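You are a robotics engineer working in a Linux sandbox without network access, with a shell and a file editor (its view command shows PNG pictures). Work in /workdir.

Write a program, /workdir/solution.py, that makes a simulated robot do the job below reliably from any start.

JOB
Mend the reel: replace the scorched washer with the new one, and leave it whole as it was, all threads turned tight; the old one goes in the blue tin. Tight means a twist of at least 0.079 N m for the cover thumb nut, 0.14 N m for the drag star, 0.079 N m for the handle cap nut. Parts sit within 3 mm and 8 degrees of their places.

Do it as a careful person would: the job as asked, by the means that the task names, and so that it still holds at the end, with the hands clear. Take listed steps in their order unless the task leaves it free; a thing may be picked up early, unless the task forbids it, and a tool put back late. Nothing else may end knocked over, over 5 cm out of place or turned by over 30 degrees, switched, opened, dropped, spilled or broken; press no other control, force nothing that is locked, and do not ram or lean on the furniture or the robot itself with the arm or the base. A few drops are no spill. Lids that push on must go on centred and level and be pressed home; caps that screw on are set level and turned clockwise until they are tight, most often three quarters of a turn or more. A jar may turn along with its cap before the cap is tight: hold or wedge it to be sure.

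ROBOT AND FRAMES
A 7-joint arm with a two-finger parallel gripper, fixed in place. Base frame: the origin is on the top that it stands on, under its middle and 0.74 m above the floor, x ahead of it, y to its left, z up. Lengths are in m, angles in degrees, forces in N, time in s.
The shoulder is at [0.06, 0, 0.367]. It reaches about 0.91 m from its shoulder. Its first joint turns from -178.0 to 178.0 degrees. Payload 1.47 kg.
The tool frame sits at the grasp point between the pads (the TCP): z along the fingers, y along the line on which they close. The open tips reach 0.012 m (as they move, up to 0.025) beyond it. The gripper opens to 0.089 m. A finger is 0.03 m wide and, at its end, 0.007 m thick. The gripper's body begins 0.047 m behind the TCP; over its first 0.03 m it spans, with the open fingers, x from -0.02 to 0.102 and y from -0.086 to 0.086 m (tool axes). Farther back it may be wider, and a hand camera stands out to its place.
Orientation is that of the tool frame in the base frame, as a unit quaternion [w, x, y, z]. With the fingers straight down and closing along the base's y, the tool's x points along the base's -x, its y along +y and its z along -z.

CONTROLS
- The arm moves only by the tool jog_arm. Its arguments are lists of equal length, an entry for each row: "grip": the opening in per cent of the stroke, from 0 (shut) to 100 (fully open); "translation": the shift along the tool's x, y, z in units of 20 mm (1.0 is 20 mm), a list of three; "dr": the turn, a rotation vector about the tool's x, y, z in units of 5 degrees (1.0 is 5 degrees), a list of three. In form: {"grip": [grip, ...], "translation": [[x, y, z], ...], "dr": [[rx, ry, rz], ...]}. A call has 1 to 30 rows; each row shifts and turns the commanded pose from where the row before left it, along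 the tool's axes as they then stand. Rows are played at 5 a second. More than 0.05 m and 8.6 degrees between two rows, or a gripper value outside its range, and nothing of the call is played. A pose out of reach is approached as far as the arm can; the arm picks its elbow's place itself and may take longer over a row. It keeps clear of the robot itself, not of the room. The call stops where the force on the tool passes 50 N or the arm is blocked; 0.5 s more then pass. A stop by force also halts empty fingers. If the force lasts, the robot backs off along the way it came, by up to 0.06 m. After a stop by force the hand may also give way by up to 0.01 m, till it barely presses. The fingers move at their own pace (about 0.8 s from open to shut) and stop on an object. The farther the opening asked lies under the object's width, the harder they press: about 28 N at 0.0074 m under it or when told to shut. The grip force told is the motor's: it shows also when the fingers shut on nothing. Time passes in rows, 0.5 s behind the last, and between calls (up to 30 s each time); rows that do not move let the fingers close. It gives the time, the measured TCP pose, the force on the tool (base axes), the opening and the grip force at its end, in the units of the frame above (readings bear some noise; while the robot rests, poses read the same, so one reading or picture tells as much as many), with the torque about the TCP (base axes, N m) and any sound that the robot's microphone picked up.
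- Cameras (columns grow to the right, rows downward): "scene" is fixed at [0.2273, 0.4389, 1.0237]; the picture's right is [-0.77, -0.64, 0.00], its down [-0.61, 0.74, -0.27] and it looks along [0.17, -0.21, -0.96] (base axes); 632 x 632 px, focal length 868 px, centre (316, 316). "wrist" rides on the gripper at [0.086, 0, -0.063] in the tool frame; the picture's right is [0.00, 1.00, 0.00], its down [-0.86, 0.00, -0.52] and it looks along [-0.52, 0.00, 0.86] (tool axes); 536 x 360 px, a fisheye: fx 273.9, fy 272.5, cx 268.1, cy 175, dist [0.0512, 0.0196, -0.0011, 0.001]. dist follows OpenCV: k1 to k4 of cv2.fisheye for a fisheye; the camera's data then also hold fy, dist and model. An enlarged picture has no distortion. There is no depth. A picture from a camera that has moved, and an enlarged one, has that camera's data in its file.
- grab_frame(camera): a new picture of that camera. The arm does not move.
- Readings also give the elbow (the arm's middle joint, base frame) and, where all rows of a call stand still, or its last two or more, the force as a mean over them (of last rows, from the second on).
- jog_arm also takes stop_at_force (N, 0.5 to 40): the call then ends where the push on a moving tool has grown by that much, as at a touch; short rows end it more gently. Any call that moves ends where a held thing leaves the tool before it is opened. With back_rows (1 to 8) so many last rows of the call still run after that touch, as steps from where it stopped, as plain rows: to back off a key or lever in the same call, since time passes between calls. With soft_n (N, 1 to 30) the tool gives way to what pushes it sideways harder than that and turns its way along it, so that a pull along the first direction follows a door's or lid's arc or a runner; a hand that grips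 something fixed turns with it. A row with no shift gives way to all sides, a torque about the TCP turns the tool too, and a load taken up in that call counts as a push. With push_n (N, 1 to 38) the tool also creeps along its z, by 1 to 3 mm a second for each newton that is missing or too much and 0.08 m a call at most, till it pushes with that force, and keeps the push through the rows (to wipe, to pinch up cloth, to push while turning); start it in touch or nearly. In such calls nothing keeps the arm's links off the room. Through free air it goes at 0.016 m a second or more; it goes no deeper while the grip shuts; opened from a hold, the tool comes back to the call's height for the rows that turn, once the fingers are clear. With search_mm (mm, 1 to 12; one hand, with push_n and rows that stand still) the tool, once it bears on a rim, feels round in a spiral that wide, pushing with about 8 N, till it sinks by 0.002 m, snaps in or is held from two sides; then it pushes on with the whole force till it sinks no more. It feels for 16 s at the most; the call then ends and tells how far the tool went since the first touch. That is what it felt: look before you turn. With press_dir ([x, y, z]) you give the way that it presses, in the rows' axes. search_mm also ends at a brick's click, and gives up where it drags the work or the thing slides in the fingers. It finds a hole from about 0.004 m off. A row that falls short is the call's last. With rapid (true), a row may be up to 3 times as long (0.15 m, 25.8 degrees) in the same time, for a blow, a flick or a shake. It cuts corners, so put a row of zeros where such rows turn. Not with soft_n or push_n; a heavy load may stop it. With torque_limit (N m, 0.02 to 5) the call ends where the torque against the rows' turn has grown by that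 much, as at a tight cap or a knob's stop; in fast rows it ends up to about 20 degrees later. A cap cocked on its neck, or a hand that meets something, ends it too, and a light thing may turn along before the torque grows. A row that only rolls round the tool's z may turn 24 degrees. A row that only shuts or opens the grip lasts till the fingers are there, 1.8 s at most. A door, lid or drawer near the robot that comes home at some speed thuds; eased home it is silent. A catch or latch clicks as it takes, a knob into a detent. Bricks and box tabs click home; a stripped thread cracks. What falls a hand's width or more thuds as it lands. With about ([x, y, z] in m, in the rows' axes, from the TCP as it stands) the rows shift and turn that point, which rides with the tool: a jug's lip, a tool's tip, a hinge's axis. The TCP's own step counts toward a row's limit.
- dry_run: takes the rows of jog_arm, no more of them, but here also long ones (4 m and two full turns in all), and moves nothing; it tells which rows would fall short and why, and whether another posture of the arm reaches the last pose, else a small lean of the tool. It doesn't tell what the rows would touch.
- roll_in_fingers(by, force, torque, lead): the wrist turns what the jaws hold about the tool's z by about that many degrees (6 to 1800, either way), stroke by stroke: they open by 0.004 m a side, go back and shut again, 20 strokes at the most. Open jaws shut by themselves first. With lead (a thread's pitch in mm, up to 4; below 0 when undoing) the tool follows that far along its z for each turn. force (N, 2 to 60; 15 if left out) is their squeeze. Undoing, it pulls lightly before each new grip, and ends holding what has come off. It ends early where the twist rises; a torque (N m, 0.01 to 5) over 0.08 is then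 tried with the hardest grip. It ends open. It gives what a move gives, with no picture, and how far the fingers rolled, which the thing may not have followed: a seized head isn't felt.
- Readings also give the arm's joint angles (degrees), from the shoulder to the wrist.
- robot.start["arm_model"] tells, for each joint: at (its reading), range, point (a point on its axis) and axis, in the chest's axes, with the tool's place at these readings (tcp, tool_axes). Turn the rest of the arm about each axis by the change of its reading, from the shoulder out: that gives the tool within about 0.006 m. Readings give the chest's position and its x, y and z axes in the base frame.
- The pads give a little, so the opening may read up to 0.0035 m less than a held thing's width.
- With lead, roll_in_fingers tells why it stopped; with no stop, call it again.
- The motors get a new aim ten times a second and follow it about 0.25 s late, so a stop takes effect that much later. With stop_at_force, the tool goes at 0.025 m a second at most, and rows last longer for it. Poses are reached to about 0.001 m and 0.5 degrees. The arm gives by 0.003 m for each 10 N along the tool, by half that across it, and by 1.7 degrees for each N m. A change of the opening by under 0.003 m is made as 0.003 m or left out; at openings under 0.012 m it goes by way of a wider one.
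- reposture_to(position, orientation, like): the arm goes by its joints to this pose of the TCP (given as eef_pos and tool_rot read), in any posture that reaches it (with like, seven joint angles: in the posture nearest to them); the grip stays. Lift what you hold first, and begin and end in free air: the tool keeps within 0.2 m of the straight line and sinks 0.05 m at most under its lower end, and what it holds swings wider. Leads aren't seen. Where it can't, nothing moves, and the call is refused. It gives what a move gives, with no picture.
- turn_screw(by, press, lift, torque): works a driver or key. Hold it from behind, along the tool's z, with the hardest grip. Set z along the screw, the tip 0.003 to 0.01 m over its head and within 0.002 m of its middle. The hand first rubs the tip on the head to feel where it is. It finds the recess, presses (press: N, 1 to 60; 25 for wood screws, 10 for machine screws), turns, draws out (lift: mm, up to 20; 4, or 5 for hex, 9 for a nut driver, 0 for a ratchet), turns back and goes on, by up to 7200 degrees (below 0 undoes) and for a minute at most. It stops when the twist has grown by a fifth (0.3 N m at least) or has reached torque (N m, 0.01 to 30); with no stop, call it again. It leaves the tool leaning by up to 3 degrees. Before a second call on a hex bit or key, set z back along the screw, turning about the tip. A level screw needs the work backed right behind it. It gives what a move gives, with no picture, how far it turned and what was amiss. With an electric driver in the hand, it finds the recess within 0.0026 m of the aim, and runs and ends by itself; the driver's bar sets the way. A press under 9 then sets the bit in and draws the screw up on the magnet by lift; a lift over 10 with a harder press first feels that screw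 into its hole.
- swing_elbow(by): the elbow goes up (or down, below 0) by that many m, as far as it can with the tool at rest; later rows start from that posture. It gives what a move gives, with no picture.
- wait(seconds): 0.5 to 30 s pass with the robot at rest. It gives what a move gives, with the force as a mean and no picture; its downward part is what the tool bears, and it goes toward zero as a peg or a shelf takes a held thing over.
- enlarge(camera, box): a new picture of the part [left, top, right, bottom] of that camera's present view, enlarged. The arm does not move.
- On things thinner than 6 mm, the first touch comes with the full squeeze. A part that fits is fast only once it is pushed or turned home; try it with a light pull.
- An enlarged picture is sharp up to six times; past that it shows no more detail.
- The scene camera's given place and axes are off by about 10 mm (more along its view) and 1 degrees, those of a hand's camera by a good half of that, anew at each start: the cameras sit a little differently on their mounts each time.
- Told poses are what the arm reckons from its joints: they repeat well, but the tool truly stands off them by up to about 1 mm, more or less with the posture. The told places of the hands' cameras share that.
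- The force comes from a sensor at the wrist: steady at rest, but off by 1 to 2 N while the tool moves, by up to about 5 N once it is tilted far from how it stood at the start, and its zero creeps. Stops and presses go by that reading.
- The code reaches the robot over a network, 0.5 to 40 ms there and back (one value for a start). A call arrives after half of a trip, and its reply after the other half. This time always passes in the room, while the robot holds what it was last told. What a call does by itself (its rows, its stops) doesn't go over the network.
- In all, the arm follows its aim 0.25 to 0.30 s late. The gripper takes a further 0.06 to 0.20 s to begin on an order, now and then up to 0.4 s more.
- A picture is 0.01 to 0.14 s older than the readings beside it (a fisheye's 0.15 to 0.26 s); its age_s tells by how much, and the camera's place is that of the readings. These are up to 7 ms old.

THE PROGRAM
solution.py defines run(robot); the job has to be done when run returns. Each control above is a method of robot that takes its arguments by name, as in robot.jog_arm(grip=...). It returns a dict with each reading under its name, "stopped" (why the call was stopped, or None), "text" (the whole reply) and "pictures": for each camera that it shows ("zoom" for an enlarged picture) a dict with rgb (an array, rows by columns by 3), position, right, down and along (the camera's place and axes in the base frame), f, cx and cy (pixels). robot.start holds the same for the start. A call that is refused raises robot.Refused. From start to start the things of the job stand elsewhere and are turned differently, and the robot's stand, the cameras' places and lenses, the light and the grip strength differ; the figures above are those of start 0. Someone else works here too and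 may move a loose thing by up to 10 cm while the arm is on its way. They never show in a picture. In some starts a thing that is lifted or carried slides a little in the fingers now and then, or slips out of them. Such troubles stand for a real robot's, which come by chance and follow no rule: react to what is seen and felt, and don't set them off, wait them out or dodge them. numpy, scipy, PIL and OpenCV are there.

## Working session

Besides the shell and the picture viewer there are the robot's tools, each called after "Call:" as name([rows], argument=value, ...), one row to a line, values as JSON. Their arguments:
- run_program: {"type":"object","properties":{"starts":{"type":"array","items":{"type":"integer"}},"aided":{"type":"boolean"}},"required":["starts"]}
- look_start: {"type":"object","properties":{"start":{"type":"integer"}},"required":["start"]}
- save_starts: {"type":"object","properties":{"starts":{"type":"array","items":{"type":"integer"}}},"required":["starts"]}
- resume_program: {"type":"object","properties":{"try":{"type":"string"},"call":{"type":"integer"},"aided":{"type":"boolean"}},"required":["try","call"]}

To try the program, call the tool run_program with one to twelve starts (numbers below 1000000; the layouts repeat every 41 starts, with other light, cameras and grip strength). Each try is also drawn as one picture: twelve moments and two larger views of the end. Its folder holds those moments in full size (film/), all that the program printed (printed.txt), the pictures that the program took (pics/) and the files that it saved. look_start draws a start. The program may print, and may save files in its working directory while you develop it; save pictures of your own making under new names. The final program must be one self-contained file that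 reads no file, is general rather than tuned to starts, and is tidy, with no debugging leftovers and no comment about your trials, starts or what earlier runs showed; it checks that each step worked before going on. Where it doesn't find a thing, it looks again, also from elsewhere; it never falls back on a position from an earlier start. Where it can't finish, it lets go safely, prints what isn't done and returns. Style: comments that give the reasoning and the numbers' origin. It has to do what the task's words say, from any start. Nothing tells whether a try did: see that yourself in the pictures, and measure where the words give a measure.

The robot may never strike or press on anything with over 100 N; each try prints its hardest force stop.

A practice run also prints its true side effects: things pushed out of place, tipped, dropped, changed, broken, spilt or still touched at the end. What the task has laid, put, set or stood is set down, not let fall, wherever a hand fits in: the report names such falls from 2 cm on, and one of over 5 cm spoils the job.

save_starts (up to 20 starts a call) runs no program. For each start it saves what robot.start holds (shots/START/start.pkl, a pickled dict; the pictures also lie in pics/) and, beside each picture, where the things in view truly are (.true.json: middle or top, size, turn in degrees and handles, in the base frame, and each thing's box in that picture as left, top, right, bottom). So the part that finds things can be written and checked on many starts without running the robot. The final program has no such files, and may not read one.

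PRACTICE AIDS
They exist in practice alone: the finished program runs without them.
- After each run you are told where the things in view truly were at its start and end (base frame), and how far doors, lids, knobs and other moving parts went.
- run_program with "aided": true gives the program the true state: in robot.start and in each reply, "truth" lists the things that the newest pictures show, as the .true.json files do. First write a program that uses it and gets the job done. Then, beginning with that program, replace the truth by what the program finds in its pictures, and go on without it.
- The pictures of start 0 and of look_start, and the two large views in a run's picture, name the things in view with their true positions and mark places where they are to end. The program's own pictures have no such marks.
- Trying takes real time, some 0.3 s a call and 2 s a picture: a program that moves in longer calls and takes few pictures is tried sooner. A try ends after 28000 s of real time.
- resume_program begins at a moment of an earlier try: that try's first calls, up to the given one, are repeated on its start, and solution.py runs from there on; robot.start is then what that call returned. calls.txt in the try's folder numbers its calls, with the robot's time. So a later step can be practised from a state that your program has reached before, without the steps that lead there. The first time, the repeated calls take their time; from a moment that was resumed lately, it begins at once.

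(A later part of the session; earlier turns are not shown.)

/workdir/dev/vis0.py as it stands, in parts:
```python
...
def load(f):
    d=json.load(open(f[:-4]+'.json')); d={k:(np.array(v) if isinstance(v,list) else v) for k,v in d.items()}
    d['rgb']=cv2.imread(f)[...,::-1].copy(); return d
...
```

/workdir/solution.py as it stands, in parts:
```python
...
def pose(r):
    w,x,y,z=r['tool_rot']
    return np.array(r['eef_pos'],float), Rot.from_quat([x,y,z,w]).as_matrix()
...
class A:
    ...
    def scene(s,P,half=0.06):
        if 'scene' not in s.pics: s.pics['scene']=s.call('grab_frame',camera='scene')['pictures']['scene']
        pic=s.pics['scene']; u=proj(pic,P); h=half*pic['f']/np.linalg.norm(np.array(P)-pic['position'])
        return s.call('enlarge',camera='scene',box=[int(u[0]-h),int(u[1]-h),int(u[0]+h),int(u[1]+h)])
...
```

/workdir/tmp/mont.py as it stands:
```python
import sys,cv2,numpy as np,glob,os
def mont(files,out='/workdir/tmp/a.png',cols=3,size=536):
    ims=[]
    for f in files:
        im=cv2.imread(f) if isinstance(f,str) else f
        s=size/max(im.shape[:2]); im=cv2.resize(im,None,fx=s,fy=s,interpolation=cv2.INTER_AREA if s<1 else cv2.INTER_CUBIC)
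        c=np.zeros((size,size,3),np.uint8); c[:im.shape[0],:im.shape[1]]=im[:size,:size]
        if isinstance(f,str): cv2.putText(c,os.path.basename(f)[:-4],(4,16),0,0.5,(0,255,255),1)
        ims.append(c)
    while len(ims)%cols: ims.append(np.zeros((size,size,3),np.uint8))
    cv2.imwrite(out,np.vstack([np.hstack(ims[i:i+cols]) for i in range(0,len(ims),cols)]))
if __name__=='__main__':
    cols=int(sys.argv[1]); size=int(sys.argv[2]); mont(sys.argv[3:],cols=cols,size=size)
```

View /workdir/tmp/a.png

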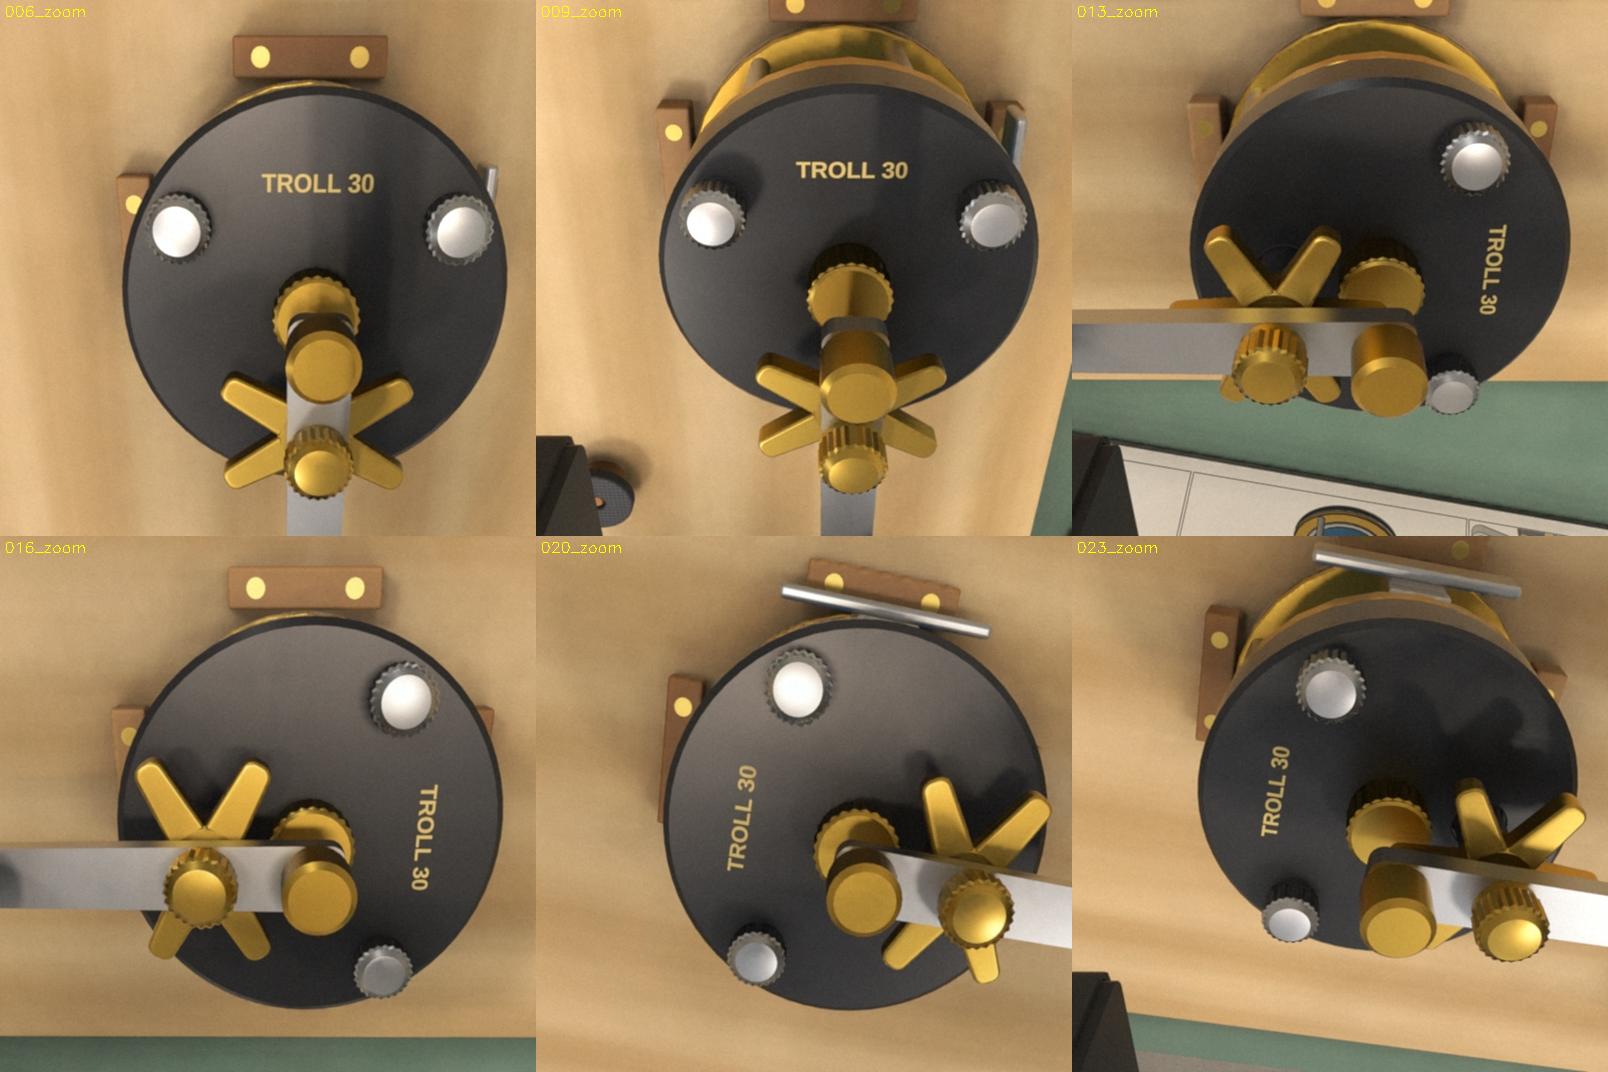

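```bash
cd /workdir; cat > tmp/lay.py <<'E'
import json,numpy as np,glob
for s in range(43):
    T={}
    for f in ('scene','wrist'):
        try: d=json.load(open(f'shots/{s}/pics/000_{f}.true.json'))
        except Exception: continue
        for t in d['things']: T.setdefault(t['name'],t)
    c=T.get('reel side cover')
    if not c: print(s,'no cover',list(T)); continue
    y=np.radians(c['yaw']); X=np.array([np.cos(y),np.sin(y)]); Y=np.array([-X[1],X[0]]); C=np.array(c['centre'][:2])
    rel=lambda p:(round(float((p[:2]-C)@X),3),round(float((p[:2]-C)@Y),3))
    sc=json.load(open(f'shots/{s}/pics/000_scene.json'))
    o=[f"{k.split()[-1]}={rel(np.array(T[k]['centre']))},{(T[k]['yaw']-c['yaw']+180)%360-180:.0f}" for k in ('blue tin','new washer') if k in T]
    print(s,C,c['yaw'],'z',c['centre'][2],'base',rel(np.zeros(2)),*o,'cam',rel(np.array(sc['position'])),sc['position'][2],int(sc['f']))
E
python3 tmp/lay.py
```

```text
0 [0.484 0.307] -135.0 z 0.103 base (0.559, -0.125) tin=(0.299, -0.115),0 washer=(0.169, -0.115),0 cam (0.088, -0.275) 1.0237 868
1 [ 0.272 -0.449] 135.0 z 0.103 base (0.51, -0.125) washer=(0.17, -0.115),0 cam (-0.107, -0.257) 1.0093 579
2 [ 0.343 -0.449] 135.0 z 0.103 base (0.56, -0.075) washer=(0.17, -0.115),0 cam (0.46, -0.7) 0.6672 868
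3 [ 0.56  -0.075] 180.0 z 0.103 base (0.56, -0.075) tin=(0.3, -0.115),0 washer=(0.17, -0.115),0 cam (0.055, -0.258) 1.0109 864
4 [ 0.56  -0.075] 180.0 z 0.103 base (0.56, -0.075) tin=(0.3, -0.115),0 washer=(0.17, -0.115),0 cam (-0.043, -0.354) 0.9674 567
5 [0.484 0.308] -135.0 z 0.103 base (0.56, -0.124) tin=(0.3, -0.115),0 washer=(0.17, -0.115),0 cam (-0.226, -0.261) 0.9997 560
6 [0.484 0.307] -135.0 z 0.103 base (0.559, -0.125) tin=(0.299, -0.115),0 washer=(0.169, -0.115),0 cam (0.647, -0.584) 0.6145 868
7 [ 0.308 -0.484] 135.0 z 0.103 base (0.56, -0.124) tin=(0.3, -0.115),0 washer=(0.17, -0.115),0 cam (-0.043, -0.271) 1.0329 571
8 [0.449 0.343] -135.0 z 0.103 base (0.56, -0.075) tin=(0.3, -0.115),0 washer=(0.17, -0.115),0 cam (-0.504, -0.251) 0.8658 600
9 [ 0.308 -0.484] 135.0 z 0.103 base (0.56, -0.124) washer=(0.17, -0.115),0 cam (0.093, -0.258) 1.0101 652
10 [ 0.308 -0.484] 135.0 z 0.103 base (0.56, -0.124) tin=(0.3, -0.115),0 washer=(0.17, -0.115),0 cam (0.582, -0.594) 0.6824 868
11 [ 0.308 -0.484] 135.0 z 0.103 base (0.56, -0.124) tin=(0.3, -0.115),0 washer=(0.17, -0.115),0 cam (-0.012, -0.549) 1.2906 868
12 [0.449 0.343] -135.0 z 0.103 base (0.56, -0.075) washer=(0.17, -0.115),0 cam (0.741, -0.297) 0.6619 647
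13 [ 0.308 -0.484] 135.0 z 0.103 base (0.56, -0.124) tin=(0.3, -0.115),0 washer=(0.17, -0.115),0 cam (0.544, -0.782) 0.3447 868
14 [ 0.308 -0.484] 135.0 z 0.103 base (0.56, -0.124) tin=(0.3, -0.115),0 washer=(0.17, -0.115),0 cam (0.557, -0.441) 0.8119 868
15 [0.125 0.56 ] -90.0 z 0.103 base (0.56, -0.125) tin=(0.3, -0.115),0 washer=(0.17, -0.115),0 cam (-0.44, -0.258) 0.7602 633
16 [ 0.56  -0.125] 180.0 z 0.103 base (0.56, -0.125) tin=(0.223, -0.189),178 washer=(0.17, -0.115),0 cam (0.593, -0.738) 0.4363 868
17 [0.125 0.56 ] -90.0 z 0.103 base (0.56, -0.125) washer=(0.17, -0.115),0 cam (0.038, -0.251) 1.0072 837
18 [ 0.308 -0.484] 135.0 z 0.103 base (0.56, -0.124) tin=(0.3, -0.115),0 washer=(0.17, -0.115),0 cam (-0.556, -0.273) 0.7407 594
19 [ 0.308 -0.484] 135.0 z 0.103 base (0.56, -0.124) tin=(0.3, -0.115),0 washer=(0.17, -0.115),0 cam (-0.538, -0.303) 0.7995 598
20 [ 0.308 -0.484] 135.0 z 0.103 base (0.56, -0.124) tin=(0.3, -0.115),0 washer=(0.17, -0.115),0 cam (0.159, -0.366) 1.0247 868
21 [ 0.308 -0.484] 135.0 z 0.103 base (0.56, -0.124) washer=(0.17, -0.115),0 cam (-0.067, -0.454) 1.3415 843
22 [ 0.308 -0.484] 135.0 z 0.103 base (0.56, -0.124) tin=(0.3, -0.115),0 washer=(0.17, -0.115),0 cam (0.15, -0.323) 1.0094 773
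23 [ 0.308 -0.484] 135.0 z 0.103 base (0.56, -0.124) tin=(0.3, -0.115),0 washer=(0.17, -0.115),0 cam (-0.092, -0.265) 1.012 583
24 [0.484 0.307] -135.0 z 0.103 base (0.559, -0.125) tin=(0.299, -0.115),0 washer=(0.169, -0.115),0 cam (-0.002, -0.247) 1.059 592
25 [0.484 0.308] -135.0 z 0.103 base (0.56, -0.124) washer=(0.17, -0.115),0 cam (0.008, -0.278) 1.0126 868
26 [0.484 0.307] -135.0 z 0.103 base (0.559, -0.125) washer=(0.169, -0.115),0 cam (-0.473, -0.496) 1.0981 868
27 [ 0.308 -0.484] 135.0 z 0.103 base (0.56, -0.124) washer=(0.17, -0.115),0 cam (0.637, -0.542) 0.6714 828
28 [0.449 0.343] -135.0 z 0.103 base (0.56, -0.075) tin=(0.3, -0.115),0 washer=(0.17, -0.115),0 cam (-0.036, -0.257) 0.9851 575
29 [ 0.308 -0.484] 135.0 z 0.103 base (0.56, -0.124) tin=(0.3, -0.115),0 washer=(0.17, -0.115),0 cam (-0.513, -0.529) 0.6435 574
30 [ 0.308 -0.484] 135.0 z 0.103 base (0.56, -0.124) tin=(0.3, -0.115),0 washer=(0.17, -0.115),0 cam (0.173, -0.244) 1.0275 581
31 [ 0.308 -0.484] 135.0 z 0.103 base (0.56, -0.124) tin=(0.3, -0.115),0 washer=(0.17, -0.115),0 cam (0.491, -0.496) 0.84 831
32 [ 0.308 -0.484] 135.0 z 0.103 base (0.56, -0.124) tin=(0.3, -0.115),0 washer=(0.17, -0.115),0 cam (-0.014, -0.379) 1.3303 868
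33 [0.484 0.307] -135.0 z 0.103 base (0.559, -0.125) tin=(0.299, -0.115),0 washer=(0.169, -0.115),0 cam (-0.532, -0.576) 1.1113 832
34 [ 0.51  -0.075] 180.0 z 0.103 base (0.51, -0.075) washer=(0.17, -0.115),0 cam (0.214, -0.274) 1.0197 593
35 [ 0.308 -0.484] 135.0 z 0.103 base (0.56, -0.124) tin=(0.3, -0.115),0 washer=(0.17, -0.115),0 cam (-0.45, -0.43) 0.6904 605
36 [ 0.56  -0.075] 180.0 z 0.103 base (0.56, -0.075) tin=(0.3, -0.115),0 washer=(0.17, -0.115),0 cam (0.49, -0.562) 0.7911 842
37 [ 0.51  -0.025] 180.0 z 0.103 base (0.51, -0.025) tin=(0.3, -0.115),0 washer=(0.17, -0.115),0 cam (-0.536, -0.339) 0.8011 586
38 [ 0.308 -0.484] 135.0 z 0.103 base (0.56, -0.124) tin=(0.3, -0.115),0 washer=(0.17, -0.115),0 cam (-0.391, -0.384) 0.8777 569
39 [ 0.308 -0.484] 135.0 z 0.103 base (0.56, -0.124) tin=(0.3, -0.115),0 washer=(0.17, -0.115),0 cam (0.126, -0.355) 0.9922 868
40 [ 0.308 -0.484] 135.0 z 0.103 base (0.56, -0.124) tin=(0.3, -0.115),0 washer=(0.17, -0.115),0 cam (0.518, -0.536) 0.7914 868
41 [0.484 0.307] -135.0 z 0.103 base (0.559, -0.125) tin=(0.299, -0.115),0 washer=(0.169, -0.115),0 cam (-0.475, -0.475) 0.6434 599
42 [ 0.272 -0.449] 135.0 z 0.103 base (0.51, -0.125) washer=(0.17, -0.115),0 cam (-0.101, -0.299) 1.0134 584
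```

```bash
cd /workdir; mkdir -p dev/parts; cat > dev/parts/10_arm.py <<'E'
# ----------------------------------------------------------------------------------------------
# Moving the arm
# ----------------------------------------------------------------------------------------------

def about_z(deg):
    c, s = np.cos(np.radians(deg)), np.sin(np.radians(deg))
    return np.array([[c, -s, 0], [s, c, 0], [0, 0, 1.0]])


def fingers_down(yaw):
    """Tool axes with the fingers straight down and the tool's x (the camera's side) at yaw."""
    return about_z(yaw) @ np.diag([1.0, -1.0, -1.0])


def yaw_of(rot):
    return np.degrees(np.arctan2(rot[1, 0], rot[0, 0]))


def wrap(deg, period=360):
    return (deg + period / 2) % period - period / 2


def tip_reach(width):
    """How far the finger tips stand beyond the TCP: they swing on arcs as the jaws close."""
    return float(np.interp(width, [0, .018, .036, .0527, .0887], [.0245, .0256, .025, .0228, .0125]))


class Arm:
    """jog_arm takes steps only, so this keeps book of the commanded pose and steers it to goals."""

    STROKE = 0.0888      # opening at grip 100
    GRAIN = 0.005        # rows are played to this many units (0.1 mm, 0.025 degrees)

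    def __init__(self, robot):
        self.robot = robot
        self.now = robot.start
        self.pos, self.rot = self.measured()
        self.opening = self.now["width"]

    def measured(self):
        w, x, y, z = self.now["tool_rot"]
        return np.array(self.now["eef_pos"], float), Rotation.from_quat([x, y, z, w]).as_matrix()

    @property
    def yaw(self):
        return yaw_of(self.rot)

    @property
    def width(self):
        return self.now["width"]

    @property
    def force(self):
        return np.array(self.now["ft_force"], float)

    @property
    def twist(self):
        return self.now["wrist_torque"][2]

    def call(self, name, **args):
        reply = getattr(self.robot, name)(**args)
        if "eef_pos" in reply:
            self.now = reply
        return reply

    def _rows(self, goals, step):
        """Rows through the goals (position, yaw, opening), and the pose that each row leaves.

        Each row is rounded as the robot will play it and the next makes up for that, so that
        many small rows don't drift."""
        pos, rot, rows = self.pos, self.rot, []
        for goal, yaw, opening in goals:
            aim, start = fingers_down(yaw), pos
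            turn = np.degrees(Rotation.from_matrix(rot.T @ aim).as_rotvec())
            way, angle = np.linalg.norm(goal - pos), np.linalg.norm(turn)
            # A plain row may turn 8.6 degrees, one that only rolls 24.
            rolls = np.abs(turn[:2]).max() < 0.012 and way < 0.0015 * np.ceil(angle / 23.5)
            count = int(max(1, np.ceil(way / step - 1e-6), np.ceil(angle / (23.5 if rolls else 8))))
            for i in range(count):
                shift = rot.T @ (start + (goal - start) * (i + 1) / count - pos) / 0.02
                turn = np.degrees(Rotation.from_matrix(rot.T @ aim).as_rotvec()) / (count - i) / 5
                shift, turn = (np.round(v / self.GRAIN) * self.GRAIN for v in (shift, turn))
                pos = pos + rot @ shift * 0.02
                rot = rot @ Rotation.from_rotvec(np.radians(turn * 5)).as_matrix()
                rows.append((min(100.0, 100 * opening / self.STROKE), shift, turn, pos, rot, opening))
        return rows

    def follow(self, goals, step=0.03, **options):
        """Plays the rows; returns why the robot stopped short, or None."""
        rows = self._rows(goals, step)
        for first in range(0, len(rows), 30):
            part = rows[first:first + 30]
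            reply = self.call("jog_arm", grip=[r[0] for r in part],
                              translation=[r[1].tolist() for r in part],
                              dr=[r[2].tolist() for r in part], **options)
            if reply["stopped"]:
                self._after_stop(part, reply["stopped"])
                return reply["stopped"]
            self.pos, self.rot, self.opening = part[-1][3:]
        return None

    def _after_stop(self, rows, why):
        """After a stop that was asked for the command stays on its line, else it is the true pose."""
        pos, rot = self.measured()
        found = re.search(r"row (\d+)", why)
        index = min(int(found.group(1)), len(rows)) - 1 if found else len(rows) - 1
        self.opening = rows[index][5]
        if "row's line" not in why:
            self.pos, self.rot = pos, rot
            return
        start = rows[index - 1][3] if index else self.pos
        line = rows[index][3] - start
        length = np.linalg.norm(line)
        self.pos = start + line * ((pos - start) @ line) / length ** 2 if length > 3e-4 else start
        self.rot = fingers_down(yaw_of(rot)) if np.any(rows[index][2]) else rows[index][4]

    def move(self, pos=None, yaw=None, opening=None, dz=0.0, step=0.03, **options):
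        pos = (self.pos if pos is None else np.array(pos, float)) + [0, 0, dz]
        goal = (pos, self.yaw if yaw is None else yaw, self.opening if opening is None else opening)
        return self.follow([goal], step, **options)

    def reposture(self, pos, yaw):
        x, y, z, w = Rotation.from_matrix(fingers_down(yaw)).as_quat()
        reply = self.call("reposture_to", position=[float(v) for v in pos], orientation=[w, x, y, z])
        self.pos, self.rot = (np.array(pos, float), fingers_down(yaw))
        if reply["stopped"]:
            self.pos, self.rot = self.measured()
        return reply["stopped"]
E
cat > dev/xbase.py <<'E'
import re, time
import numpy as np
from scipy.spatial.transform import Rotation
np.set_printoptions(precision=4, suppress=True, linewidth=200)
#ARM#
def proj(pic,P):
    d=np.array(P)-pic['position']; x,y,z=d@pic['right'],d@pic['down'],d@pic['along']
    if pic.get('model')=='fisheye':
        r=np.hypot(x,y); t=np.arctan2(r,z); k=pic['dist']; td=t*(1+k[0]*t**2+k[1]*t**4+k[2]*t**6+k[3]*t**8)
        return np.array([pic['cx']+pic['f']*td*x/r,pic['cy']+pic['fy']*td*y/r])
    return np.array([pic['cx']+pic['f']*x/z,pic['cy']+pic['f']*y/z])
C=np.array([0.3076,-0.4844,0]); X=np.array([-1,1,0])/2**.5; Y=np.array([-1,-1,0])/2**.5; YAW=-45
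W=lambda x,y,z:C+x*X+y*Y+[0,0,z]
class A(Arm):
    n=0
    def call(s,name,**k): s.n+=1; return Arm.call(s,name,**k)
    def show(s,tag=''):
        r=s.now;p,R=s.measured(); d=p-C; F=s.force; e=(p-s.pos)*1e3
        extra=[l for l in r['text'].split('\n') if l.split(':')[0] not in('t','eef_pos','tool_rot','ft_force','wrist_torque','width','finger_force','joint angles','elbow','chest position','chest axes',"joints allow a turn about the tool's z of",'mean force')]
        print(f"#{s.n} {tag} t={r['t']:.0f} p=({d@X*1e3:.1f},{d@Y*1e3:.1f}) tip={(p[2]-tip_reach(r['width']))*1e3:.1f} e=({e@X:.1f},{e@Y:.1f},{e[2]:.1f}) yaw={wrap(yaw_of(R)-YAW):.1f} w={r['width']*1e3:.1f} F=({F@X:.1f},{F@Y:.1f},{F[2]:.1f}) Tz={s.twist}",' | '.join(extra)[:70])
    def go(s,p=None,yaw=None,w=None,**k): return s.move(p,None if yaw is None else YAW+yaw,w,**k)
    def up(s,z): s.go([*s.pos[:2],z])
    def scene(s,P,half=0.06):
        if not hasattr(s,'sp'): s.sp=s.call('grab_frame',camera='scene')['pictures']['scene']
        pic=s.sp; u=proj(pic,P); h=half*pic['f']/np.linalg.norm(np.array(P)-pic['position'])
        return s.call('enlarge',camera='scene',box=[int(u[0]-h),int(u[1]-h),int(u[0]+h),int(u[1]+h)])
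    def wrist(s,P=None,h=50):
        s.call('wait',seconds=0.5); p,R=s.measured()
        pic=dict(position=p+R@[0.086,0,-0.063],right=R@[0,1,0],down=R@[-.856,0,-.517],along=R@[-.517,0,.856],f=273.9,fy=272.5,cx=268.1,cy=175,dist=[0.0512,0.0196,-0.0011,0.001],model='fisheye')
        if P is None: P=p+R@[0,0,0.022]
        u=proj(pic,P); u=np.clip(u,h,[536-h,360-h])
        return s.call('enlarge',camera='wrist',box=[int(u[0]-h),int(u[1]-h),int(u[0]+h),int(u[1]+h)])
    def view(s,P,yaw,dist,ang,h):
        R=fingers_down(YAW+yaw); cam=P+[0,0,dist]+R[:,0]*dist*np.tan(np.radians(ang))
        s.go(cam-R@[0.086,0,-0.063],yaw,step=0.04); s.wrist(P,h=h)
    def park(s,x,y,below,wopen,zs=0.215,h=50,top=0.03):
        s.up(zs); s.go(W(x,y,zs),0); s.wrist(h=max(h,60))
        z=0.018+below+tip_reach(s.width)
        s.go(W(x,y,z+0.008)); s.go(W(x,y,z-0.004),step=0.001,stop_at_force=2); s.show('set')
        s.go(w=wopen); s.go(dz=0.03,step=0.005); s.view(W(x,y,top),0,0.14,14,h); s.up(zs)
    def strokes(s,axis,n,a0,a1,wc,wo,pitch,off=0.0,**k):
        """n strokes from a0 to a1; ends closed at a1"""
        at=lambda a,z:np.r_[(axis-fingers_down(YAW+a)[:,0]*off)[:2],z]
        z=s.pos[2]; g=[]; m=int(np.ceil(abs(a1-a0)/23.5)); A_=np.linspace(a0,a1,m+1)
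        for i in range(n):
            if abs(wrap(s.yaw-YAW-a0))>1 or i:
                g+=[(at(a1,z),YAW+a1,wo)]+[(at(a,z),YAW+a,wo) for a in A_[-2::-1]]
            g+=[(at(a0,z),YAW+a0,wc)]
            for a in A_[1:]: z+=pitch*(A_[1]-A_[0])/360; g.append((at(a,z),YAW+a,wc))
        return s.follow(g,**k)
    def free(s):
        z=s.pos[2]; hold=lambda d:s.follow([(np.r_[s.pos[:2],z+d],s.yaw,s.opening)]*3)
        f0=s.force[2]; hold(0.001); f1=s.force[2]; f2=None
        if f1-f0>-1.0 : hold(0.0025); f2=s.force[2]
        ok=f2 is not None and f2-f0>-1.5
        print('   pull',f0,f1,f2,round(s.width*1e3,1),'FREE' if ok else '')
        if not ok: s.go(np.r_[s.pos[:2],z])
        return ok
E
cat > tmp/mkx.sh <<'E'
#!/bin/bash
cd /workdir; python3 - "$1" <<'P'
import sys
open('solution.py','w').write(open('dev/xbase.py').read().replace('#ARM#',open('dev/parts/10_arm.py').read())+open(sys.argv[1]).read())
P
python3 -m py_compile solution.py
E
chmod +x tmp/mkx.sh
cat > dev/x1.py <<'E'
def run(robot):
    a=A(robot); S=W(0.027,0,0)
    a.reposture(W(0.027,0,0.27),YAW); a.go(w=0.024)
    def views(z,P=S,zz=0.153):
        a.view(W(0,0,z),0,0.19,16,88); a.view(P+[0,0,zz],0,0.13,10,45); a.view(P+[0,0,zz],0,0.13,32,45); a.up(0.215)
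    # cap nut
    off=0.004; ax=lambda yaw,z,off=0,P=S:np.r_[(P-fingers_down(YAW+yaw)[:,0]*off)[:2],z]
    a.go(ax(-36,0.215,off),-36); a.go(ax(-36,0.147+0.0255,off),step=0.004,stop_at_force=4); a.show('cap')
    for i in range(12):
        a.strokes(S,5 if i<4 else 2,-36,36,0.008,0.021,0.001,off); a.show(f'cap {i}')
        if i==0: a.scene(W(0.027,0,0.15),0.04); a.wrist(h=60)
        if i>=3 and a.free(): break
    a.go(dz=0.015,step=0.003); a.wrist(h=60); a.park(0.10,-0.16,0.003,0.024,zs=0.225); views(0.106)
    # handle
    a.go(ax(0,0.225),0,0.026); a.go(ax(0,0.138+0.0255),step=0.004,stop_at_force=4); a.go(w=0.007); a.show('handle')
    a.go(dz=0.02,step=0.002); a.show('lift'); a.wrist(h=100)
    a.park(0.20,0.06,0.0,0.026,zs=0.225,h=100); views(0.106)
    # star
    a.go(ax(-90,0.215),-90,0.066); a.go(ax(-90,0.126+0.0219),step=0.004,stop_at_force=4); a.show('star')
    for i in range(12):
        a.strokes(S,4 if i<2 else 1,-90,90,0.048,0.066,0.001); a.show(f'star {i}')
        if i>=1 and a.free(): break
    a.go(dz=0.03,step=0.002); a.wrist(h=100); a.park(0.29,-0.01,0.002,0.066,h=75); views(0.106)
    # sleeve
    a.go(ax(0,0.2),0,0.024); a.go(ax(0,0.112+0.0255),step=0.004,stop_at_force=4); a.go(w=0.006); a.show('sleeve')
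    a.go(dz=0.056,step=0.003); a.show('lift'); a.wrist(h=60); a.park(0.05,-0.16,0.012,0.024,top=0.04); views(0.106)
    for k,yy in enumerate((-0.036,0.036)):
        N=W(-0.022,yy,0)
        a.view(N+[0,0,.119],0,0.13,10,45); a.up(0.215)
        a.go(ax(-90,0.215,0,N),-90,0.022); a.go(ax(-90,0.108+0.0255,0,N),step=0.004,stop_at_force=4); a.show('nut')
        for i in range(12):
            a.strokes(N,4 if i<2 else 1,-90,90,0.008,0.022,0.001); a.show(f'nut {i}')
            if i>=1 and a.free(): break
        a.go(dz=0.015,step=0.002); a.wrist(h=60)
        a.park(0.0-0.05*k,-0.16,0.002,0.024); a.view(N+[0,0,.115],0,0.13,10,45); a.view(N+[0,0,.115],0,0.13,32,45); a.up(0.215)
    views(0.106)
    a.go(W(0,0,0.215),0,0.03); a.go(W(0,0,0.109+0.0255),step=0.004,stop_at_force=4); a.go(w=0.012); a.show('cover'); a.wrist(h=130)
    for i in range(3): a.go(dz=0.003,step=0.001); a.show('lift')
    a.go(dz=0.068,step=0.003); a.show('lift'); a.wrist(h=130); a.call('grab_frame',camera='wrist'); a.scene(W(0,0,0.14),0.08)
    a.park(0.17,-0.025,0.025,0.03,zs=0.225,h=110,top=0.04)
    views(0.09); a.scene(W(0,0,0.11),0.06); a.view(W(0,0,0.09),90,0.19,30,88); a.up(0.215)
    a.go(ax(0,0.215),0,0.046); a.go(ax(0,0.0955+0.025),step=0.004,stop_at_force=4); a.show('washer'); a.scene(W(0.027,0,0.12),0.06)
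    a.go(w=0.031); a.show('grip'); a.wrist(h=80)
    a.go(dz=0.068,step=0.003); a.show('lift'); a.wrist(h=80); a.scene(W(0.027,0,0.11),0.05); a.up(0.215)
    a.go(W(0.30,-0.115,0.215),0); a.go(W(0.30,-0.115,0.06)); a.go(W(0.30,-0.115,0.04),step=0.001,stop_at_force=2); a.show('tin'); a.go(w=0.044); a.go(dz=0.04,step=0.005)
    a.view(W(0.30,-0.115,0.025),0,0.2,14,90); a.up(0.215)
    views(0.09); a.view(W(0,0,0.09),-90,0.19,30,88); a.up(0.215); a.go(yaw=0); a.call('grab_frame',camera='scene'); a.show('end')
E
tmp/mkx.sh dev/x1.py
```

```text
(no output)
```

Call:
run_program(starts=[13])

```text
start 13: the program ran to its end; ended at 618 s after 349 calls; force stops 2, the hardest at 50 N; side effects: rl frame was pushed out of place; picture: runs/016_start13/film.png
truly, at the start (base frame, m): new washer middle [0.269, -0.283, 0.033], turned 135.0 degrees; reel side cover middle [0.308, -0.484, 0.103], turned 135.0 degrees; drag sleeve middle [0.289, -0.465, 0.112], turned 135.0 degrees; reel handle middle [0.277, -0.453, 0.159], turned 135.0 degrees; cover thumb nut middle [0.349, -0.474, 0.112], turned 135.0 degrees; cover thumb nut middle [0.298, -0.525, 0.112], turned 135.0 degrees; drag star middle [0.289, -0.465, 0.129], turned 135.0 degrees; handle cap nut middle [0.289, -0.465, 0.151], turned 135.0 degrees; tin top [0.177, -0.191, 0.022], turned 135.0 degrees; trolling reel frame middle [0.306, -0.486, 0.086], turned 135.0 degrees; reel project board middle [0.336, -0.456, 0.018], turned 135.0 degrees; blue tin middle [0.177, -0.191, 0.029], turned 135.0 degrees
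truly, at the end (base frame, m): new washer middle [0.269, -0.283, 0.033], turned 135.0 degrees; reel side cover middle [0.205, -0.356, 0.103], turned 135.0 degrees; drag sleeve middle [0.386, -0.337, 0.03], turned 141.0 degrees; reel handle middle [0.111, -0.374, 0.039], turned 135.0 degrees; cover thumb nut middle [0.246, -0.346, 0.112], turned 136.0 degrees; cover thumb nut middle [0.456, -0.408, 0.025], turned 27.0 degrees; drag star middle [0.11, -0.274, 0.023], turned -165.0 degrees; handle cap nut middle [0.353, -0.303, 0.025], turned -13.0 degrees; tin top [0.177, -0.191, 0.022], turned 135.0 degrees; reel project board middle [0.336, -0.456, 0.018], turned 135.0 degrees; trolling reel frame middle [0.204, -0.357, 0.086], turned 135.0 degrees; reel leaflet middle [0.069, -0.637, 0.133], turned 122.0 degrees; blue tin middle [0.177, -0.191, 0.029], turned 135.0 degrees; flasher project board middle [0.244, -0.548, -0.163], turned 135.0 degrees
-0.1) yaw=90.4 w=15.2 F=(0.2,-4.7,0.7) Tz=-0.02 
#218 nut 1 t=448 p=(-21.4,34.8) tip=112.4 e=(0.6,-1.2,0.4) yaw=90.2 w=15.6 F=(1.6,-2.8,0.5) Tz=-0.02 
   pull 0.5 -1.4 None 15.6 
#221 nut 2 t=455 p=(-21.8,34.6) tip=113.1 e=(0.2,-1.4,0.6) yaw=90.5 w=15.6 F=(-0.4,-2.7,0.3) Tz=-0.02 
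   pull 0.3 0.3 -3.3 15.6 
#225 nut 3 t=462 p=(-22.0,35.6) tip=113.4 e=(-0.0,-0.4,0.4) yaw=90.2 w=15.6 F=(1.6,-2.8,0.3) Tz=-0.02 
   pull 0.3 -1.6 None 15.6 
#228 nut 4 t=470 p=(-21.9,35.5) tip=113.4 e=(0.0,-0.5,-0.1) yaw=90.2 w=15.6 F=(1.3,-2.8,0.6) Tz=-0.01 
   pull 0.6 -1.4 None 15.6 
#231 nut 5 t=477 p=(-21.8,35.0) tip=114.8 e=(0.1,-1.0,0.7) yaw=90.5 w=15.2 F=(-1.3,-2.8,0.0) Tz=-0.01 
   pull 0.0 0.1 -3.1 15.2 
#235 nut 6 t=485 p=(-21.6,34.9) tip=114.6 e=(0.3,-1.1,0.0) yaw=90.5 w=15.2 F=(-0.9,-2.6,0.5) Tz=0.01 
   pull 0.5 -0.3 -1.0 15.2 
#239 nut 7 t=493 p=(-21.8,35.6) tip=115.0 e=(0.1,-0.4,-0.1) yaw=90.2 w=15.2 F=(0.4,-2.0,0.3) Tz=0.0 
   pull 0.3 0.2 0.0 15.2 FREE
#250 set t=507 p=(-49.9,-159.5) tip=21.8 e=(0.0,0.5,0.0) yaw=0.2 w=15.2 F=(-0.1,0.4,0.5) Tz=0.0 stopped in row 9: the force on the tool changed by as much as was aske
#276 cover t=533 p=(-0.1,-0.3) tip=109.2 e=(-0.1,-0.2,0.2) yaw=0.2 w=22.0 F=(-0.5,-0.2,0.5) Tz=0.02 
#279 lift t=535 p=(0.7,-0.6) tip=109.2 e=(0.8,-0.5,-2.8) yaw=0.2 w=22.0 F=(-1.4,0.3,-6.7) Tz=0.04 
#280 lift t=536 p=(0.4,-0.4) tip=111.8 e=(0.4,-0.3,-3.2) yaw=0.2 w=22.0 F=(-0.3,-0.0,-9.2) Tz=0.0 
#281 lift t=538 p=(0.3,0.4) tip=118.2 e=(0.3,0.5,0.2) yaw=0.2 w=22.0 F=(-0.7,0.3,-8.3) Tz=0.0 
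#282 lift t=543 p=(0.6,-0.4) tip=185.7 e=(0.6,-0.4,-0.3) yaw=0.2 w=22.0 F=(-0.4,0.3,-9.1) Tz=0.0 
#292 set t=550 p=(163.9,-20.1) tip=106.5 e=(0.9,-0.4,0.1) yaw=0.2 w=22.0 F=(-0.3,-0.0,-9.1) Tz=0.0 stops so far: 1, the hardest at 50 N | stopped in row 3: the force on 
#315 washer t=577 p=(28.0,-0.3) tip=95.5 e=(1.0,-0.3,-1.3) yaw=-0.0 w=46.0 F=(-0.2,0.1,0.1) Tz=0.0 stops so far: 2, the hardest at 50 N
#317 grip t=578 p=(27.6,-0.1) tip=94.3 e=(0.7,-0.1,-1.0) yaw=-0.0 w=30.8 F=(-0.4,0.1,0.2) Tz=0.0 stops so far: 2, the hardest at 50 N
#320 lift t=584 p=(27.9,-0.2) tip=162.3 e=(1.0,-0.2,-1.0) yaw=-0.0 w=30.8 F=(-0.6,0.3,0.3) Tz=0.0 stops so far: 2, the hardest at 50 N
#327 tin t=594 p=(301.1,-115.3) tip=21.4 e=(1.1,-0.3,0.0) yaw=-0.0 w=30.8 F=(-0.2,0.5,0.5) Tz=0.0 stops so far: 2, the hardest at 50 N | stopped in row 16: the force on
#349 end t=618 p=(-3.6,23.7) tip=182.1 e=(-3.6,-0.1,-9.0) yaw=-0.0 w=44.0 F=(-0.4,0.4,0.2) Tz=0.0 stops so far: 2, the hardest at 50 N
```

```bash
cd /workdir; head -75 runs/016_start13/printed.txt | cut -c1-125; ls runs/016_start13/pics/*.png | xargs -n1 basename | tr '\n' ' '
```

```text
#4 cap t=10 p=(30.6,-2.2) tip=146.3 e=(0.3,0.1,-0.8) yaw=-35.9 w=24.0 F=(0.3,-0.1,0.3) Tz=0.0 
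#6 cap 0 t=23 p=(30.5,0.8) tip=148.0 e=(0.3,-1.5,0.0) yaw=36.3 w=15.9 F=(0.1,-2.8,0.1) Tz=-0.01 
#12 cap 1 t=41 p=(30.5,1.3) tip=148.7 e=(0.3,-1.0,-0.3) yaw=36.5 w=15.9 F=(2.7,-2.1,1.3) Tz=-0.01 
#14 cap 2 t=57 p=(30.4,1.3) tip=149.8 e=(0.2,-1.1,-0.2) yaw=36.6 w=15.9 F=(0.6,-3.5,0.7) Tz=-0.01 
#16 cap 3 t=73 p=(30.1,0.6) tip=150.6 e=(-0.1,-1.8,-0.4) yaw=36.5 w=15.6 F=(0.6,-3.5,1.8) Tz=0.0 
   pull 1.8 -1.3 None 15.6 
#19 cap 4 t=82 p=(30.4,0.8) tip=151.0 e=(0.2,-1.5,-0.4) yaw=36.2 w=15.6 F=(0.6,-2.8,0.7) Tz=0.0 
   pull 0.7 -1.8 None 15.6 
#22 cap 5 t=90 p=(30.1,0.7) tip=151.7 e=(-0.1,-1.7,-0.2) yaw=36.3 w=15.2 F=(-0.1,-2.9,1.1) Tz=-0.01 
   pull 1.1 -1.6 None 15.2 
#25 cap 6 t=99 p=(30.4,1.0) tip=152.4 e=(0.2,-1.4,0.2) yaw=36.3 w=15.6 F=(0.9,-3.3,1.1) Tz=0.0 
   pull 1.1 -1.6 None 15.6 
#28 cap 7 t=107 p=(30.4,1.0) tip=152.8 e=(0.2,-1.4,0.2) yaw=36.3 w=15.6 F=(-1.2,-2.5,-0.1) Tz=-0.01 
   pull -0.1 -2.0 None 15.6 
#31 cap 8 t=116 p=(30.1,0.6) tip=153.6 e=(-0.1,-1.8,0.6) yaw=36.3 w=15.9 F=(0.4,-2.3,3.1) Tz=-0.01 
   pull 3.1 1.4 None 15.9 
#34 cap 9 t=124 p=(30.3,1.3) tip=153.6 e=(0.1,-1.0,0.2) yaw=36.3 w=15.6 F=(1.6,-1.5,1.4) Tz=0.01 
   pull 1.4 -0.7 None 15.6 
#37 cap 10 t=133 p=(30.2,1.2) tip=153.8 e=(-0.0,-1.2,0.0) yaw=36.5 w=15.6 F=(-0.5,-2.8,0.5) Tz=0.0 
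   pull 0.5 -0.3 -0.5 15.6 FREE
#48 set t=145 p=(100.0,-160.2) tip=22.9 e=(0.0,-0.2,0.0) yaw=0.2 w=15.6 F=(0.0,0.3,0.5) Tz=0.0 stopped in row 9: the force on
#67 handle t=164 p=(27.2,-0.1) tip=137.9 e=(0.3,-0.0,-0.2) yaw=0.2 w=14.9 F=(-0.2,-1.2,0.1) Tz=0.0 
#68 lift t=167 p=(26.9,-0.1) tip=158.4 e=(-0.1,-0.1,0.3) yaw=0.2 w=14.9 F=(0.0,0.0,-0.7) Tz=0.0 
#76 set t=176 p=(199.8,60.4) tip=18.1 e=(-0.1,0.4,0.0) yaw=0.2 w=14.9 F=(-0.4,-0.3,0.2) Tz=0.0 stopped in row 10: the force o
#94 star t=195 p=(26.7,-0.6) tip=128.2 e=(-0.2,-0.6,-0.6) yaw=-89.8 w=65.6 F=(-0.3,-0.0,-0.1) Tz=0.0 
#97 star 0 t=213 p=(26.8,2.5) tip=127.6 e=(-0.2,2.5,0.9) yaw=90.0 w=50.0 F=(-0.6,2.8,0.6) Tz=-0.03 
#100 star 1 t=234 p=(27.0,2.5) tip=129.6 e=(0.0,2.6,0.9) yaw=89.9 w=50.0 F=(0.5,2.9,1.0) Tz=-0.03 
   pull 1.0 -0.2 None 50.0 
#103 star 2 t=241 p=(26.9,2.4) tip=130.3 e=(-0.1,2.4,1.1) yaw=89.7 w=50.0 F=(-0.6,2.9,1.6) Tz=-0.03 
   pull 1.6 0.4 None 50.0 
#106 star 3 t=249 p=(27.2,2.1) tip=130.0 e=(0.2,2.1,0.3) yaw=89.9 w=50.0 F=(-0.1,2.8,0.0) Tz=-0.03 
   pull 0.0 -0.9 -2.8 50.0 
#110 star 4 t=258 p=(27.2,2.3) tip=131.0 e=(0.2,2.3,0.8) yaw=90.2 w=50.0 F=(1.3,2.6,0.2) Tz=-0.03 
   pull 0.2 0.5 -3.5 50.0 
#114 star 5 t=267 p=(27.0,2.0) tip=130.8 e=(0.0,2.0,0.1) yaw=90.0 w=50.0 F=(0.8,3.2,0.2) Tz=-0.02 
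   pull 0.2 -2.0 None 50.0 
#117 star 6 t=274 p=(27.3,1.0) tip=131.4 e=(0.3,1.0,0.2) yaw=90.2 w=50.0 F=(1.3,2.3,0.1) Tz=0.0 
   pull 0.1 -0.5 -0.9 50.0 FREE
#128 set t=291 p=(290.1,-10.0) tip=19.2 e=(0.0,-0.1,0.0) yaw=-0.0 w=50.0 F=(0.2,-0.5,0.7) Tz=0.0 stopped in row 12: the force
#147 sleeve t=312 p=(27.2,0.4) tip=112.5 e=(0.1,0.4,0.3) yaw=-0.0 w=13.6 F=(0.4,0.4,0.2) Tz=0.0 
#148 lift t=316 p=(27.0,0.4) tip=168.0 e=(0.0,0.4,-0.2) yaw=-0.0 w=13.6 F=(-0.1,-0.0,0.0) Tz=-0.01 
#156 set t=325 p=(50.1,-160.2) tip=30.5 e=(0.1,-0.2,0.0) yaw=-0.0 w=13.6 F=(0.1,0.4,0.3) Tz=0.0 stopped in row 9: the force o
#178 nut t=349 p=(-21.7,-35.9) tip=115.3 e=(0.3,0.1,0.0) yaw=-89.8 w=20.8 F=(0.8,-0.4,1.1) Tz=0.0 stopped in row 21: the forc
#179 nut 0 t=350 p=(-23.2,-36.8) tip=118.4 e=(0.0,0.0,0.0) yaw=-79.1 w=8.4 F=(-0.5,0.1,0.8) Tz=-0.01 stopped in row 2: the he
#182 nut 1 t=372 p=(-22.0,-35.3) tip=120.5 e=(0.0,0.7,0.0) yaw=90.3 w=7.2 F=(0.1,0.0,0.0) Tz=0.0 
   pull 0.0 0.2 0.5 7.2 FREE
#193 set t=387 p=(0.3,-159.5) tip=17.8 e=(0.3,0.5,0.0) yaw=-0.0 w=7.2 F=(-0.1,-0.3,1.1) Tz=0.0 stopped in row 12: the force o
#212 nut t=409 p=(-22.1,35.9) tip=107.6 e=(-0.1,-0.1,-0.4) yaw=-89.9 w=21.2 F=(-0.4,0.2,-0.1) Tz=0.0 
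#215 nut 0 t=427 p=(-21.9,34.5) tip=110.0 e=(0.0,-1.5,-0.1) yaw=90.4 w=15.2 F=(0.2,-4.7,0.7) Tz=-0.02 
#218 nut 1 t=448 p=(-21.4,34.8) tip=112.4 e=(0.6,-1.2,0.4) yaw=90.2 w=15.6 F=(1.6,-2.8,0.5) Tz=-0.02 
   pull 0.5 -1.4 None 15.6 
#221 nut 2 t=455 p=(-21.8,34.6) tip=113.1 e=(0.2,-1.4,0.6) yaw=90.5 w=15.6 F=(-0.4,-2.7,0.3) Tz=-0.02 
   pull 0.3 0.3 -3.3 15.6 
#225 nut 3 t=462 p=(-22.0,35.6) tip=113.4 e=(-0.0,-0.4,0.4) yaw=90.2 w=15.6 F=(1.6,-2.8,0.3) Tz=-0.02 
   pull 0.3 -1.6 None 15.6 
#228 nut 4 t=470 p=(-21.9,35.5) tip=113.4 e=(0.0,-0.5,-0.1) yaw=90.2 w=15.6 F=(1.3,-2.8,0.6) Tz=-0.01 
   pull 0.6 -1.4 None 15.6 
#231 nut 5 t=477 p=(-21.8,35.0) tip=114.8 e=(0.1,-1.0,0.7) yaw=90.5 w=15.2 F=(-1.3,-2.8,0.0) Tz=-0.01 
   pull 0.0 0.1 -3.1 15.2 
#235 nut 6 t=485 p=(-21.6,34.9) tip=114.6 e=(0.3,-1.1,0.0) yaw=90.5 w=15.2 F=(-0.9,-2.6,0.5) Tz=0.01 
   pull 0.5 -0.3 -1.0 15.2 
#239 nut 7 t=493 p=(-21.8,35.6) tip=115.0 e=(0.1,-0.4,-0.1) yaw=90.2 w=15.2 F=(0.4,-2.0,0.3) Tz=0.0 
   pull 0.3 0.2 0.0 15.2 FREE
#250 set t=507 p=(-49.9,-159.5) tip=21.8 e=(0.0,0.5,0.0) yaw=0.2 w=15.2 F=(-0.1,0.4,0.5) Tz=0.0 stopped in row 9: the force o
#276 cover t=533 p=(-0.1,-0.3) tip=109.2 e=(-0.1,-0.2,0.2) yaw=0.2 w=22.0 F=(-0.5,-0.2,0.5) Tz=0.02 
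#279 lift t=535 p=(0.7,-0.6) tip=109.2 e=(0.8,-0.5,-2.8) yaw=0.2 w=22.0 F=(-1.4,0.3,-6.7) Tz=0.04 
#280 lift t=536 p=(0.4,-0.4) tip=111.8 e=(0.4,-0.3,-3.2) yaw=0.2 w=22.0 F=(-0.3,-0.0,-9.2) Tz=0.0 
#281 lift t=538 p=(0.3,0.4) tip=118.2 e=(0.3,0.5,0.2) yaw=0.2 w=22.0 F=(-0.7,0.3,-8.3) Tz=0.0 
#282 lift t=543 p=(0.6,-0.4) tip=185.7 e=(0.6,-0.4,-0.3) yaw=0.2 w=22.0 F=(-0.4,0.3,-9.1) Tz=0.0 
#292 set t=550 p=(163.9,-20.1) tip=106.5 e=(0.9,-0.4,0.1) yaw=0.2 w=22.0 F=(-0.3,-0.0,-9.1) Tz=0.0 stops so far: 1, the harde
#315 washer t=577 p=(28.0,-0.3) tip=95.5 e=(1.0,-0.3,-1.3) yaw=-0.0 w=46.0 F=(-0.2,0.1,0.1) Tz=0.0 stops so far: 2, the harde
#317 grip t=578 p=(27.6,-0.1) tip=94.3 e=(0.7,-0.1,-1.0) yaw=-0.0 w=30.8 F=(-0.4,0.1,0.2) Tz=0.0 stops so far: 2, the hardest
#320 lift t=584 p=(27.9,-0.2) tip=162.3 e=(1.0,-0.2,-1.0) yaw=-0.0 w=30.8 F=(-0.6,0.3,0.3) Tz=0.0 stops so far: 2, the hardes
#327 tin t=594 p=(301.1,-115.3) tip=21.4 e=(1.1,-0.3,0.0) yaw=-0.0 w=30.8 F=(-0.2,0.5,0.5) Tz=0.0 stops so far: 2, the hardes
#349 end t=618 p=(-3.6,23.7) tip=182.1 e=(-3.6,-0.1,-9.0) yaw=-0.0 w=44.0 F=(-0.4,0.4,0.2) Tz=0.0 stops so far: 2, the hardes
000_scene.png 000_wrist.png 009_scene.png 010_zoom.png 012_zoom.png 057_zoom.png 062_zoom.png 070_zoom.png 074_zoom.png 078_zoom.png 081_zoom.png 089_zoom.png 093_zoom.png 101_zoom.png 106_zoom.png 109_zoom.png 112_zoom.png 149_zoom.png 153_zoom.png 161_zoom.png 165_zoom.png 168_zoom.png 171_zoom.png 179_zoom.png 183_zoom.png 191_zoom.png 195_zoom.png 198_zoom.png 201_zoom.png 205_zoom.png 219_zoom.png 223_zoom.png 231_zoom.png 235_zoom.png 238_zoom.png 242_zoom.png 281_zoom.png 285_zoom.png 292_zoom.png 297_zoom.png 300_zoom.png 304_zoom.png 307_zoom.png 310_zoom.png 316_zoom.png 323_zoom.png 324_wrist.png 325_zoom.png 329_zoom.png 336_zoom.png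 340_zoom.png 343_zoom.png 346_zoom.png 348_zoom.png 351_zoom.png 356_zoom.png 359_zoom.png 362_zoom.png 363_zoom.png 372_zoom.png 376_zoom.png 380_zoom.png 383_zoom.png 387_zoom.png 390_scene.png 
```

```bash
cd /workdir/runs/016_start13/pics; python3 ../../../tmp/mont.py 4 420 078_zoom.png 081_zoom.png 109_zoom.png 112_zoom.png 168_zoom.png 171_zoom.png 198_zoom.png 201_zoom.png 297_zoom.png 300_zoom.png 304_zoom.png 323_zoom.png
```

```text
(no output)
```

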